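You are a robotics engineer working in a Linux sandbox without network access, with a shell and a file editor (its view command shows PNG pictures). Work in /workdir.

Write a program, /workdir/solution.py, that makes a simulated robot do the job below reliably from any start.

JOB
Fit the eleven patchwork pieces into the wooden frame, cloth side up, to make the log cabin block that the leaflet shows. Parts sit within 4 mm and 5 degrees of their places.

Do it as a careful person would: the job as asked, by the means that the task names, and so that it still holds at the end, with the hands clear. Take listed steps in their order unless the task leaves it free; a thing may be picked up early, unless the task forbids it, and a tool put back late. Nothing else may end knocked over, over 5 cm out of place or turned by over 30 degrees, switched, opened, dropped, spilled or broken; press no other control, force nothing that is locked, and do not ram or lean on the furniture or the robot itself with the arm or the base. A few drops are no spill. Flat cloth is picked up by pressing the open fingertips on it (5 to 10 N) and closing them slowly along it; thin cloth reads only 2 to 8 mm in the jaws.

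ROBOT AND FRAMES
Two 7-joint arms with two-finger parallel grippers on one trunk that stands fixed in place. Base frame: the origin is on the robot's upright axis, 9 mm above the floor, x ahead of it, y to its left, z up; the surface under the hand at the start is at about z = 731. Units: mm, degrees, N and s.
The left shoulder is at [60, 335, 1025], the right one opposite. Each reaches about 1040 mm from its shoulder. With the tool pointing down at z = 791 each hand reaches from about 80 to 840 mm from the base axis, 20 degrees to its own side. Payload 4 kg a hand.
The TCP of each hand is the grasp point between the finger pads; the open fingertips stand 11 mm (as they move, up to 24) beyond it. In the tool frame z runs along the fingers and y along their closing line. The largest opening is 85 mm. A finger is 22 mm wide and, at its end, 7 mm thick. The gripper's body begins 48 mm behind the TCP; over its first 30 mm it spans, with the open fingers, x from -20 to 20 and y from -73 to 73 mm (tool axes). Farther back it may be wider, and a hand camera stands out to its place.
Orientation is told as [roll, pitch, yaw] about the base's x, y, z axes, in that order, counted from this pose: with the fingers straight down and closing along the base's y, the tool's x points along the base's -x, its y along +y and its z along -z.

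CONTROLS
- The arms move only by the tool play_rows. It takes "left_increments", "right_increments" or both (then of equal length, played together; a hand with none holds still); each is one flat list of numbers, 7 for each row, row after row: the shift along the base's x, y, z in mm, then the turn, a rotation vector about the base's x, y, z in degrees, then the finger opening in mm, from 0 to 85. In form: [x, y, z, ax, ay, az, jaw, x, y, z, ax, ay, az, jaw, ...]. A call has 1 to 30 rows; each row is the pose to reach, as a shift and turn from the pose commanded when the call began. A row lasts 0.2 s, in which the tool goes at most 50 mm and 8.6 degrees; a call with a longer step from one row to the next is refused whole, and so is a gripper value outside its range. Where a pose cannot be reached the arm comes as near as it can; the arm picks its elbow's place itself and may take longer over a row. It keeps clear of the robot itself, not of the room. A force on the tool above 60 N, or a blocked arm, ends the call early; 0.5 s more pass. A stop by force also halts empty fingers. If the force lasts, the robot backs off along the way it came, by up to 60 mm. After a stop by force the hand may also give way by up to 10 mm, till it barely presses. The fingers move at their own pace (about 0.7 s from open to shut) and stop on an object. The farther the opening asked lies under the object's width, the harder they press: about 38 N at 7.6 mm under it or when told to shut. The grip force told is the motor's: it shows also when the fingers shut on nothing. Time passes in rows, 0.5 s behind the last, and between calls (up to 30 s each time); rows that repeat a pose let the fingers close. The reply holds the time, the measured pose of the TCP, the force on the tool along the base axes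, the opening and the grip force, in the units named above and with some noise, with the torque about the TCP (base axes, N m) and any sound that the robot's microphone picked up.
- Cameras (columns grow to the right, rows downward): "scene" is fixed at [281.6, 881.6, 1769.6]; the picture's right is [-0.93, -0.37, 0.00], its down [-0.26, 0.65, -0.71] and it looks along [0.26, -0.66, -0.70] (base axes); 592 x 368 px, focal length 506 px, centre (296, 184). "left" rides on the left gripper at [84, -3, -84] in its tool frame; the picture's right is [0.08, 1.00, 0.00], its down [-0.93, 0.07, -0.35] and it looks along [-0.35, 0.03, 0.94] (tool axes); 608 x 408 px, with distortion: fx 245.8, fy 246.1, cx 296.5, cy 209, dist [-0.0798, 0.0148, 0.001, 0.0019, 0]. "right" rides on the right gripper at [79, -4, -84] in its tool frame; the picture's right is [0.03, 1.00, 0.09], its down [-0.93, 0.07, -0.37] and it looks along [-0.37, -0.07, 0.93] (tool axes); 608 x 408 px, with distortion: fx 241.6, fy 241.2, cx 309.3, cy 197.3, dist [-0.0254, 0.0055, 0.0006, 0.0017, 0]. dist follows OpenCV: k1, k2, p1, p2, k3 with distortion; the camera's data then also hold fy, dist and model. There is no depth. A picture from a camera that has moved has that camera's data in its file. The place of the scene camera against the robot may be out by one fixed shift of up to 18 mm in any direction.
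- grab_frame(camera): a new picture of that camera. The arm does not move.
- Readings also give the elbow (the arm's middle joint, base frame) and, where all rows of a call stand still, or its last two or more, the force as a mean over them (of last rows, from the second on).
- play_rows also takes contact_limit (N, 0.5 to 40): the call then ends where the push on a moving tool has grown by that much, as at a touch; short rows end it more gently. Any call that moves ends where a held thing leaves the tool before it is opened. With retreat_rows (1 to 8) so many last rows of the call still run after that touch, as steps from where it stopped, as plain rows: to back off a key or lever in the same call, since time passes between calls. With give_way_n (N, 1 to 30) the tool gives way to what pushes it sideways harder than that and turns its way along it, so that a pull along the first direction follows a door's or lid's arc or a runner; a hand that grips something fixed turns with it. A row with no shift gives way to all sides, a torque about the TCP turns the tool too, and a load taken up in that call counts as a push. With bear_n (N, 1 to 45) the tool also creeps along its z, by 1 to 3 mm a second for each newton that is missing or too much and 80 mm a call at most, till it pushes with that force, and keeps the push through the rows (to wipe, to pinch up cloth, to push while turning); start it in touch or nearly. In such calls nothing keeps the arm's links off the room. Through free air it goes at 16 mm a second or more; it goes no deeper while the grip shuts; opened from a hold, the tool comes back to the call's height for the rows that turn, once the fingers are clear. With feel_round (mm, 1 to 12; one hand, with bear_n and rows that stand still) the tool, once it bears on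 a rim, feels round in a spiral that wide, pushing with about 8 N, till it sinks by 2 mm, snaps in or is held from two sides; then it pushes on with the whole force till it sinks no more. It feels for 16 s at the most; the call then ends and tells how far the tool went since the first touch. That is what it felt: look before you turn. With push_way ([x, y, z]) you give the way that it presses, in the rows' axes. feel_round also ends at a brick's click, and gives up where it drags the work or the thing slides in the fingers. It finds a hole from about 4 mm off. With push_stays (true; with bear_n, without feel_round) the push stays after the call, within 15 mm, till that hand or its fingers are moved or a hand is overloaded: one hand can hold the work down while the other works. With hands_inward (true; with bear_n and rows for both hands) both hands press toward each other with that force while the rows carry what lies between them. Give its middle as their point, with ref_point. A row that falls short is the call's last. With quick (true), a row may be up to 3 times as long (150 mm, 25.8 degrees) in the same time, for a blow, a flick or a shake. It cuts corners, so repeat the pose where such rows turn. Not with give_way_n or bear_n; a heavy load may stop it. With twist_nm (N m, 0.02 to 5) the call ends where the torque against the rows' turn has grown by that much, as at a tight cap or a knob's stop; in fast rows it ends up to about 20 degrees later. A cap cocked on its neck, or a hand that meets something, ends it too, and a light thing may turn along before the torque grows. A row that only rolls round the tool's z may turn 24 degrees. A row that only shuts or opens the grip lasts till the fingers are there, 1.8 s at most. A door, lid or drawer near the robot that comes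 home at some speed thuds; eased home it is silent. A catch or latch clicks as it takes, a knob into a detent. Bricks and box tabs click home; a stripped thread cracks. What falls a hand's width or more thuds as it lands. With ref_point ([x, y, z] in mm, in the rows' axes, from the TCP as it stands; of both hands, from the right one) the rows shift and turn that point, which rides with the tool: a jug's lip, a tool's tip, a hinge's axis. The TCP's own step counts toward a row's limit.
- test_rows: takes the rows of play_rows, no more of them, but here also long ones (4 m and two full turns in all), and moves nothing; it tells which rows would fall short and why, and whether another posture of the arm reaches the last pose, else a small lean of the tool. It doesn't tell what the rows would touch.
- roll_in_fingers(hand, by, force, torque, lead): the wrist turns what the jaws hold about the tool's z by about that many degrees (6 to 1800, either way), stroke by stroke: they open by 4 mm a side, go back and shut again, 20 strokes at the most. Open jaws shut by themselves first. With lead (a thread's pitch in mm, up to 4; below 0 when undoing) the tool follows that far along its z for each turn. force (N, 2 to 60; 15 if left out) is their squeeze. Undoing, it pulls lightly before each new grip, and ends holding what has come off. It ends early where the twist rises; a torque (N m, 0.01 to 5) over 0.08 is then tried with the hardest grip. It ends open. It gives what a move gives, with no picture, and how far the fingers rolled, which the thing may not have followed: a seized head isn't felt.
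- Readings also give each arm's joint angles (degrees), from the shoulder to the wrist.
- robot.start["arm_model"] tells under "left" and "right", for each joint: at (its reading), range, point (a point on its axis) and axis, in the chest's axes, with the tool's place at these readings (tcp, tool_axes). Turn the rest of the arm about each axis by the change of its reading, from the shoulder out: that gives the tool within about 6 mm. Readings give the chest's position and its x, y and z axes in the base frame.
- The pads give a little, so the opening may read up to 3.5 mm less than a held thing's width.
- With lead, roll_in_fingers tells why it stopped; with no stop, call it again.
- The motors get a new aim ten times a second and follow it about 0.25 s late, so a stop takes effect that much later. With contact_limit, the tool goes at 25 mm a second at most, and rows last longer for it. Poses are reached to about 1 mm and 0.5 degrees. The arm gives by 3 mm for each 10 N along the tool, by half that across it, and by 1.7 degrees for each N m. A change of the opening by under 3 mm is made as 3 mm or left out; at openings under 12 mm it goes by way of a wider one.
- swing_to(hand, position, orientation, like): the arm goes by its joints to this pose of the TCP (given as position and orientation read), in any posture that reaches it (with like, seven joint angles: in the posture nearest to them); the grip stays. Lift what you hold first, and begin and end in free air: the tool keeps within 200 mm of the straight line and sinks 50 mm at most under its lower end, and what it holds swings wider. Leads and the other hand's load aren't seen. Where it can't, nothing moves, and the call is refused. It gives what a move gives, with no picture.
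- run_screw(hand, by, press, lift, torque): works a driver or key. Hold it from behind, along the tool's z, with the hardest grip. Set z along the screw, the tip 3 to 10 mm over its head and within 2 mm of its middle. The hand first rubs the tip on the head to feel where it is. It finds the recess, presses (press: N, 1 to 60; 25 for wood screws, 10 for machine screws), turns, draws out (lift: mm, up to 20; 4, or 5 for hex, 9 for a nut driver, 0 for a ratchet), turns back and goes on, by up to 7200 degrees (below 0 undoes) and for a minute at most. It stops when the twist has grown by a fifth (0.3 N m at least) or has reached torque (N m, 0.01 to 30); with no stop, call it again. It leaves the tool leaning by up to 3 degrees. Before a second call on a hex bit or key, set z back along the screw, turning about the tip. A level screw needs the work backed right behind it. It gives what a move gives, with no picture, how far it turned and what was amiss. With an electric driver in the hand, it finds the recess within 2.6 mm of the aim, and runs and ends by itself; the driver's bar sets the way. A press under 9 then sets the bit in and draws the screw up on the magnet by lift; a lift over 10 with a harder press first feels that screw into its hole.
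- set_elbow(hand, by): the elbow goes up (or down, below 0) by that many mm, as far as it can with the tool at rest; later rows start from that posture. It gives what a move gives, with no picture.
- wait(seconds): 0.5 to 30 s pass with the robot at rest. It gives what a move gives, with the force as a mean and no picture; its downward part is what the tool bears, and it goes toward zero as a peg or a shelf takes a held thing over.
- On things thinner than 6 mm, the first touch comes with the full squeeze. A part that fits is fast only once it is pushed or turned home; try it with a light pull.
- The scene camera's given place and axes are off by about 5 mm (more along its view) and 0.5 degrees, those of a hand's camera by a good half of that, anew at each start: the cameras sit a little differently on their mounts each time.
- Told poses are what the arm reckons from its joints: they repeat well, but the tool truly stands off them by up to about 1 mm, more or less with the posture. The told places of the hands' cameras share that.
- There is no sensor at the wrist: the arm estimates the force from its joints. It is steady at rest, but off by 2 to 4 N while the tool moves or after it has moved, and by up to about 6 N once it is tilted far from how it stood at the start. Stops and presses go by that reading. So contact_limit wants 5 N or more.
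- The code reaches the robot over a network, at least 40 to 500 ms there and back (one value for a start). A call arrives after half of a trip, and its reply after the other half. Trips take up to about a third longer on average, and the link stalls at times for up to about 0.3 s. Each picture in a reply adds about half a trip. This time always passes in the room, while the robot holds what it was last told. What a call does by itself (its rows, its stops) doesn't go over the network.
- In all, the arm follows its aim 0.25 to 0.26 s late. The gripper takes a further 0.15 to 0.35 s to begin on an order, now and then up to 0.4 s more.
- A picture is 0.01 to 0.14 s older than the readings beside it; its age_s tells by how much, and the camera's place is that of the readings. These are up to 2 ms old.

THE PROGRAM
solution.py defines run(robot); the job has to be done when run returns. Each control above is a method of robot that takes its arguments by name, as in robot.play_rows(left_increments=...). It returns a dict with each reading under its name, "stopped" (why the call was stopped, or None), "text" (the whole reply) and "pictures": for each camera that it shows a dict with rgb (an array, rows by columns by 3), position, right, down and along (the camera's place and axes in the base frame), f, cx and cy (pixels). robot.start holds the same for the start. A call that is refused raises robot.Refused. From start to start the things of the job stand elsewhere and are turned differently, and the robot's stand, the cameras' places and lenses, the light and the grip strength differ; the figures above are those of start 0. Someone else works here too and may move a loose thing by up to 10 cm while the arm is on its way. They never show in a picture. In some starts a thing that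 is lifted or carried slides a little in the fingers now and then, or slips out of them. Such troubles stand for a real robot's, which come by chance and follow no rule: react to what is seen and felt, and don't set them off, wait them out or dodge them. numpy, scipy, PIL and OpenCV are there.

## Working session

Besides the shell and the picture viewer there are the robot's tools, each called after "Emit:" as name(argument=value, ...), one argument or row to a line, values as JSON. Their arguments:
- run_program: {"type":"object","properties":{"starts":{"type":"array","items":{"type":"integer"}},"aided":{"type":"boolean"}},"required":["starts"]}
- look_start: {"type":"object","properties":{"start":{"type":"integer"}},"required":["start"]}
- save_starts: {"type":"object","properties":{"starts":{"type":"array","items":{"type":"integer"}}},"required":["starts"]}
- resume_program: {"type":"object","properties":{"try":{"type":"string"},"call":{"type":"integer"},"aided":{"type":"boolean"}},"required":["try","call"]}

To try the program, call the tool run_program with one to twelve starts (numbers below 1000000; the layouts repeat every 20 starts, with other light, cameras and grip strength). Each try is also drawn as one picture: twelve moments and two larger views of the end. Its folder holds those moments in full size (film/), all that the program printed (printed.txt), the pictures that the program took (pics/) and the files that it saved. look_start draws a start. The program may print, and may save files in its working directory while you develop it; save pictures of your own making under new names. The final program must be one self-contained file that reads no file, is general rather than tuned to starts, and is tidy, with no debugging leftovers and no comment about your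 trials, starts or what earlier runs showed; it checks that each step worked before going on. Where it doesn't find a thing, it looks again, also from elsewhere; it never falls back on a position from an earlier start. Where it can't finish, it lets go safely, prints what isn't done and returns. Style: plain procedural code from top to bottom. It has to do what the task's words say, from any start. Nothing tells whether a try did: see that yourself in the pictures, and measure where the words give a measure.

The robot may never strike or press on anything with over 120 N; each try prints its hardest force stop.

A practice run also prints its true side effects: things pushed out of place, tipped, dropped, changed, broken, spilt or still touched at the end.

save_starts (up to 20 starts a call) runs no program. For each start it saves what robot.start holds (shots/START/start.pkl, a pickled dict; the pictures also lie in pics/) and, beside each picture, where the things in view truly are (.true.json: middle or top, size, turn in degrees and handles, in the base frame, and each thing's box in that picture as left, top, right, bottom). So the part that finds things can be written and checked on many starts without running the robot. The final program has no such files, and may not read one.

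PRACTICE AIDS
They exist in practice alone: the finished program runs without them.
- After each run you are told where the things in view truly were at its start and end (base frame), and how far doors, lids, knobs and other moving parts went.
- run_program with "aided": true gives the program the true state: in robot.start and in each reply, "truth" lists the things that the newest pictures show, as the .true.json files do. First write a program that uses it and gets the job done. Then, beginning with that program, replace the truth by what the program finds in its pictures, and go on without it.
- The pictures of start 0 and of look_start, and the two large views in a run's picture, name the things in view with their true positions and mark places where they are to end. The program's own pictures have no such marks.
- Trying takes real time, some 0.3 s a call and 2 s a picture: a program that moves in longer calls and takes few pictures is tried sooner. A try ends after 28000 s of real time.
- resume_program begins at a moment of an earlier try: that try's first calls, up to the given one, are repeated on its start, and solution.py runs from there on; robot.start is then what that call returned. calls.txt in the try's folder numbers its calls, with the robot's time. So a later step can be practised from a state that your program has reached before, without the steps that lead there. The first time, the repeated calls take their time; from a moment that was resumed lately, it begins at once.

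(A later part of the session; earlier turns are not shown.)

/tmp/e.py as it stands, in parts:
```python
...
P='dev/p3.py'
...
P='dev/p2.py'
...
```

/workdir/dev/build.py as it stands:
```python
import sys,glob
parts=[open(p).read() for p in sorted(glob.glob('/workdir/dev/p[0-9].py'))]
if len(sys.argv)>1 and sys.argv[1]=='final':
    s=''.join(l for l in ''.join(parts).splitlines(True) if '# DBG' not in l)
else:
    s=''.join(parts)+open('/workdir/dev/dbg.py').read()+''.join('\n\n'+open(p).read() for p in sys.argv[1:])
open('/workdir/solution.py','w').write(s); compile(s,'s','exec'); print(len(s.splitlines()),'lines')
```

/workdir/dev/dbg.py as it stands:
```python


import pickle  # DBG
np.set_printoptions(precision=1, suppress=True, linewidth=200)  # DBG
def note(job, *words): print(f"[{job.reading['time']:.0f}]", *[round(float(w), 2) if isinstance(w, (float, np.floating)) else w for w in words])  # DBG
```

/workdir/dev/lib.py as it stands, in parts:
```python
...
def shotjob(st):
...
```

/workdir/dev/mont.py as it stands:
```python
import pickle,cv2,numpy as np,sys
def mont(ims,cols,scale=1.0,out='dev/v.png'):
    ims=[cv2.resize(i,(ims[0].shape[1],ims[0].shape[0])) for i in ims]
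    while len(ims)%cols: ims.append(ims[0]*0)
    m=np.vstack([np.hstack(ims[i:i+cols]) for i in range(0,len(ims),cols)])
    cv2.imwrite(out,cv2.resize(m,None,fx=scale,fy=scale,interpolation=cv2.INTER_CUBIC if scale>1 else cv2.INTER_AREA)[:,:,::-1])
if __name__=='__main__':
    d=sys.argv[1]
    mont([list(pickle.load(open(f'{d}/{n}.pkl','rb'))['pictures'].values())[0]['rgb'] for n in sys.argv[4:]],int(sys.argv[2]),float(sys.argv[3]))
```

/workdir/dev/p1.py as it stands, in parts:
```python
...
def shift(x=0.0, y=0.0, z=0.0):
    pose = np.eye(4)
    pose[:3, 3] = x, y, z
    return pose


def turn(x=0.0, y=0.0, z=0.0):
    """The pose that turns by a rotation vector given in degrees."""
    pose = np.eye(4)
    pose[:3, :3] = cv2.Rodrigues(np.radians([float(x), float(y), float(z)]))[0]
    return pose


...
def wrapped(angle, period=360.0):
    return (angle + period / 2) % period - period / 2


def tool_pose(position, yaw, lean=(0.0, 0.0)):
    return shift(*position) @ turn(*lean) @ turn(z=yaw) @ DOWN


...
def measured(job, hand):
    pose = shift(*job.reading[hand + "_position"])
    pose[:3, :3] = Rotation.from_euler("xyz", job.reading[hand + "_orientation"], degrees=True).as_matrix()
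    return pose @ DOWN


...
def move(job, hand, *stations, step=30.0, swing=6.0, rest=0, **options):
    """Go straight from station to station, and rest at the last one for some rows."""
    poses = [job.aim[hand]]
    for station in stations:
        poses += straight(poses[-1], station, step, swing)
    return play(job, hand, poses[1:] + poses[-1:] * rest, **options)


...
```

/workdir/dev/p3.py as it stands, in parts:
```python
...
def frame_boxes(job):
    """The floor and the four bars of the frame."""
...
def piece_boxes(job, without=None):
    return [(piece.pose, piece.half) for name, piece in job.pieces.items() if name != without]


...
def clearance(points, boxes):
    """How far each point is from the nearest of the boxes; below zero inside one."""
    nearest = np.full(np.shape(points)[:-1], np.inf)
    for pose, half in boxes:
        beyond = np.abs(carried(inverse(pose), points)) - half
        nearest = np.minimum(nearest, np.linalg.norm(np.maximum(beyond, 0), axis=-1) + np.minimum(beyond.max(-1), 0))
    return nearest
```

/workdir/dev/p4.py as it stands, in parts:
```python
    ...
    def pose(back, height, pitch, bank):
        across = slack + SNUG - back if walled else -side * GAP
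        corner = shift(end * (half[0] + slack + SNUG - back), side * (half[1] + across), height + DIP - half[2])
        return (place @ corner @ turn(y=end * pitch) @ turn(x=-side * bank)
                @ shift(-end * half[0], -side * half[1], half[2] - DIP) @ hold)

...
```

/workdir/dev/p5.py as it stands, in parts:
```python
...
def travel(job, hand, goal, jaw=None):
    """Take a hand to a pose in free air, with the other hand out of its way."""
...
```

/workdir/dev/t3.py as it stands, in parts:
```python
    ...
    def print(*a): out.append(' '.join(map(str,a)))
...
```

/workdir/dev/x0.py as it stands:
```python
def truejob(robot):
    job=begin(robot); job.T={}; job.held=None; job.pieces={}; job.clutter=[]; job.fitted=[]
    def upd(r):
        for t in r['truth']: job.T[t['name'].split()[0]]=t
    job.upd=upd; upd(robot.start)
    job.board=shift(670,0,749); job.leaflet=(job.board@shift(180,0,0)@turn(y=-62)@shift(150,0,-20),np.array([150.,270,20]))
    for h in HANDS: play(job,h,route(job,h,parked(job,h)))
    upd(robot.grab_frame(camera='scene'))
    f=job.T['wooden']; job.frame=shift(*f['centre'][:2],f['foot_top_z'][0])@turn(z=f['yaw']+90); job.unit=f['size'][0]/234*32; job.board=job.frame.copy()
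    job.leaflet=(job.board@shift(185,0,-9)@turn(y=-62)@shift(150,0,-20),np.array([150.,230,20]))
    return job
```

Emit:
run_program(
  starts=[42,18],
  aided=true,
)

```text
start 42: the program ran to its end; ended at 34 s after 12 calls; force stops 0; side effects: none; picture: runs/008_start42/film.png
truly, at the start (base frame, mm): red patchwork square middle [532.0, -345.0, 757.0], turned -137.0 degrees; cream patchwork square middle [587.0, 37.0, 757.0], turned -129.0 degrees; yellow patchwork strip middle [670.0, -286.0, 757.0], turned 22.0 degrees; green patchwork strip middle [721.0, 176.0, 757.0], turned -23.0 degrees; teal patchwork strip middle [765.0, -315.0, 757.0], turned -164.0 degrees; pink patchwork strip middle [839.0, 120.0, 757.0], turned -151.0 degrees; white patchwork strip middle [544.0, -251.0, 757.0], turned 49.0 degrees; blue patchwork strip middle [881.0, 249.0, 757.0], turned -85.0 degrees; purple patchwork strip middle [692.0, -383.0, 757.0], turned 1.0 degrees; orange patchwork strip middle [723.0, 225.0, 757.0], turned 161.0 degrees; beige patchwork strip middle [759.0, -483.0, 756.0], turned 26.0 degrees; pattern binder middle [828.0, -627.0, 911.0], turned -91.0 degrees; wooden block frame middle [718.0, -84.0, 756.0], turned -100.0 degrees
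truly, at the end (base frame, mm): red patchwork square middle [532.0, -345.0, 757.0], turned -137.0 degrees; cream patchwork square middle [587.0, 37.0, 757.0], turned -129.0 degrees; yellow patchwork strip middle [670.0, -286.0, 757.0], turned 22.0 degrees; green patchwork strip middle [721.0, 176.0, 757.0], turned -23.0 degrees; teal patchwork strip middle [765.0, -315.0, 757.0], turned -164.0 degrees; pink patchwork strip middle [839.0, 120.0, 757.0], turned -151.0 degrees; white patchwork strip middle [544.0, -251.0, 757.0], turned 49.0 degrees; blue patchwork strip middle [863.0, 262.0, 757.0], turned -84.0 degrees; purple patchwork strip middle [692.0, -383.0, 757.0], turned 1.0 degrees; orange patchwork strip middle [723.0, 225.0, 757.0], turned 161.0 degrees; beige patchwork strip middle [759.0, -483.0, 756.0], turned 26.0 degrees; tomato pincushion middle [1143.0, 296.0, 759.0]; pattern binder middle [828.0, -627.0, 911.0], turned -91.0 degrees; wooden block frame middle [718.0, -84.0, 756.0], turned -100.0 degrees; red-edged project board middle [718.0, -84.0, 744.0], turned -100.0 degrees; log cabin leaflet middle [994.0, -114.0, 872.0], turned -101.0 degrees
blue {'name': 'blue patchwork strip', 'centre': [881.0, 249.0, 757.0], 'size': [126.0, 31.0, 16.0], 'yaw': -85.0, 'tilt': 0, 'foot_top_z': [749.0, 764.0]} (array([ -2. , -18.9]), np.float64(84.02005790635623))
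[880.3, 248.5, 788.6] [-0.7, 1.2, 0.7]
[881.0, 248.0, 756.0] -85.0 0
[865.7, 261.1, 788.4] [4.5, -0.8, 6.9]
[867.0, 260.0, 756.0] -85.0 0
aim [865.7 261.1 788.4] [865.7 261.1 788.4]
aim [862.3 262.8 819.3] [862.3 262.8 819.3]
[863.0, 262.0, 757.0] -84.0 0

start 18: the program ran to its end; ended at 33 s after 11 calls; force stops 0; side effects: none; picture: runs/008_start18/film.png
truly, at the start (base frame, mm): red patchwork square middle [548.0, -180.0, 751.0], turned 128.0 degrees; cream patchwork square middle [540.0, 302.0, 751.0], turned -84.0 degrees; yellow patchwork strip middle [834.0, -105.0, 751.0], turned -80.0 degrees; green patchwork strip middle [780.0, 330.0, 751.0], turned -100.0 degrees; teal patchwork strip middle [777.0, -229.0, 751.0], turned -178.0 degrees; pink patchwork strip middle [667.0, 136.0, 751.0], turned 36.0 degrees; white patchwork strip middle [669.0, 207.0, 751.0], turned 23.0 degrees; blue patchwork strip middle [562.0, -276.0, 751.0], turned -12.0 degrees; purple patchwork strip middle [610.0, 324.0, 751.0], turned 133.0 degrees; orange patchwork strip middle [742.0, -306.0, 751.0], turned -176.0 degrees; beige patchwork strip middle [736.0, -358.0, 751.0], turned -172.0 degrees; wooden block frame middle [684.0, -22.0, 750.0], turned -84.0 degrees; red-edged project board middle [684.0, -22.0, 738.0], turned -84.0 degrees
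truly, at the end (base frame, mm): red patchwork square middle [548.0, -180.0, 751.0], turned 128.0 degrees; cream patchwork square middle [540.0, 302.0, 751.0], turned -84.0 degrees; yellow patchwork strip middle [847.0, -184.0, 751.0], turned -79.0 degrees; green patchwork strip middle [780.0, 330.0, 751.0], turned -100.0 degrees; teal patchwork strip middle [777.0, -229.0, 751.0], turned -178.0 degrees; pink patchwork strip middle [667.0, 136.0, 751.0], turned 36.0 degrees; white patchwork strip middle [669.0, 207.0, 751.0], turned 23.0 degrees; blue patchwork strip middle [562.0, -276.0, 751.0], turned -12.0 degrees; purple patchwork strip middle [610.0, 324.0, 751.0], turned 133.0 degrees; orange patchwork strip middle [742.0, -306.0, 751.0], turned -176.0 degrees; beige patchwork strip middle [736.0, -358.0, 751.0], turned -172.0 degrees; log cabin leaflet middle [968.0, 14.0, 866.0], turned -84.0 degrees; wooden block frame middle [684.0, -22.0, 750.0], turned -84.0 degrees; red-edged project board middle [684.0, -22.0, 738.0], turned -84.0 degrees; orange thread reel middle [398.0, 679.0, 751.0], turned -84.0 degrees; pattern binder middle [948.0, -512.0, 898.0], turned -69.0 degrees
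yellow {'name': 'yellow patchwork strip', 'centre': [834.0, -105.0, 751.0], 'size': [65.0, 32.0, 16.0], 'yaw': -80.0, 'tilt': 0, 'foot_top_z': [743.0, 759.0]} (array([  4.6, -15.3]), np.float64(-73.45028177877792))
[834.3, -104.5, 783.1] [-1.8, 0.0, 1.6]
[834.0, -105.0, 751.0] -80.0 0
[846.5, -200.1, 783.0] [-1.1, 4.6, 7.5]
[848.0, -181.0, 751.0] -79.0 0
aim [ 846.5 -200.1  783. ] [ 846.5 -200.1  783. ]
aim [ 845.  -203.8  816.2] [ 845.  -203.8  816.2]
[847.0, -184.0, 751.0] -79.0 0
```

```bash
cd /workdir && cat > dev/x1.py <<'E'
def run(robot):
    job=truejob(robot); T=job.T; h='left'; n='white'
    for depth in (2,4,6,8,10,12,14):
        t=T[n]; P=shift(*t['centre'])@turn(z=t['yaw']); way=P[:3,1]*(1 if depth%4 else -1)
        tool=tool_pose(P[:3,3]-way*36+[0,0,8-depth+24.3],t['yaw']+(180 if abs(wrapped(t['yaw']))<60 else 0))
        travel(job,h,shift(z=25)@tool,0)
        move(job,h,tool,shift(*way*17)@tool,step=4,rest=1)
        job.upd(robot.grab_frame(camera=h)); m=measured(job,h)
        print(depth,'thick',(np.array(T[n]['centre'])-m[:3,3]-24*m[:3,2])@way-job.unit/2,m[2,3]-24.3-T[n]['foot_top_z'][1])
        move(job,h,shift(*way*14)@tool,shift(*way*14+[0,0,30])@tool,step=10)
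E
python3 dev/build.py dev/x0.py dev/x1.py; cd dev; python3 -c "
from lib import *
for st in range(20):
    job,T=shotjob(st)
    if job and 'white' in job.pieces:
        p=job.pieces['white']; print(st,p.pose[:2,3],round(float(clearance(p.pose[:3,3],piece_boxes(job,'white')+frame_boxes(job)))),end=' | ')
"
```

```text
1146 lines
0 [733. 179.] 48 | 1 [672. 172.] 42 | 3 [622. 244.] 100 | 4 [ 632. -169.] 57 | 5 [668. 174.] 35 | 6 [ 549. -282.] 44 | 7 [646. 353.] 114 | 8 [ 506. -174.] 90 | 9 [ 495. -204.] 104 | 10 [663. 238.] 36 | 11 [631. 328.] 86 | 12 [657. 194.] 83 | 13 [678. 221.] 74 | 14 [772. 219.] 92 | 15 [728. 376.] 84 | 16 [643. 362.] 81 | 17 [669. 158.] 56 | 18 [669. 207.] 40 | 19 [684. 321.] 31 | 
```

Emit:
run_program(
  starts=[3],
  aided=true,
)

```text
start 3: the program ran to its end; ended at 73 s after 32 calls; force stops 0; side effects: none; picture: runs/009_start3/film.png
truly, at the start (base frame, mm): red patchwork square middle [520.0, 150.0, 763.0], turned 178.0 degrees; cream patchwork square middle [504.0, -145.0, 763.0], turned -108.0 degrees; yellow patchwork strip middle [792.0, 335.0, 760.0], turned 108.0 degrees; green patchwork strip middle [678.0, -166.0, 763.0], turned -137.0 degrees; teal patchwork strip middle [765.0, 172.0, 763.0], turned 102.0 degrees; pink patchwork strip middle [777.0, -294.0, 763.0], turned 8.0 degrees; white patchwork strip middle [622.0, 244.0, 763.0], turned 45.0 degrees; blue patchwork strip middle [548.0, -238.0, 763.0], turned -173.0 degrees; purple patchwork strip middle [600.0, 359.0, 763.0], turned 5.0 degrees; orange patchwork strip middle [658.0, -273.0, 763.0], turned 14.0 degrees; beige patchwork strip middle [643.0, -340.0, 763.0], turned -176.0 degrees; wooden block frame middle [625.0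, 3.0, 762.0], turned -89.0 degrees; red-edged project board middle [625.0, 3.0, 750.0], turned -89.0 degrees
truly, at the end (base frame, mm): red patchwork square middle [520.0, 150.0, 763.0], turned 178.0 degrees; cream patchwork square middle [504.0, -145.0, 763.0], turned -108.0 degrees; green patchwork strip middle [678.0, -166.0, 763.0], turned -137.0 degrees; teal patchwork strip middle [765.0, 172.0, 763.0], turned 102.0 degrees; pink patchwork strip middle [777.0, -294.0, 763.0], turned 8.0 degrees; white patchwork strip middle [620.0, 247.0, 763.0], turned 47.0 degrees; blue patchwork strip middle [548.0, -238.0, 763.0], turned -173.0 degrees; purple patchwork strip middle [600.0, 359.0, 763.0], turned 5.0 degrees; orange patchwork strip middle [658.0, -273.0, 763.0], turned 14.0 degrees; beige patchwork strip middle [643.0, -340.0, 763.0], turned -176.0 degrees; wooden block frame middle [625.0, 3.0, 762.0], turned -89.0 degrees; red-edged project board middle [625.0, 3.0, 750.0], turned -89.0 degrees; tomato pincushion middle [911.0, 440.0, 766.0]; log cabin leaflet middle [918.0, -22.0, 878.0], turned -89.0 degrees; pattern binder middle [859.0, -506.0, 910.0], turned -88.0 degrees
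2 thick 4.720563298508413 -1.6999999999999318
4 thick 6.488330251474821 -4.2999999999999545
6 thick 6.20548753900016 -5.599999999999909
8 thick 9.699133564151357 -7.399999999999977
10 thick 11.716330779057884 -10.0
12 thick 12.002302377304684 -12.299999999999955
14 thick 12.600514934470695 -14.399999999999977
```

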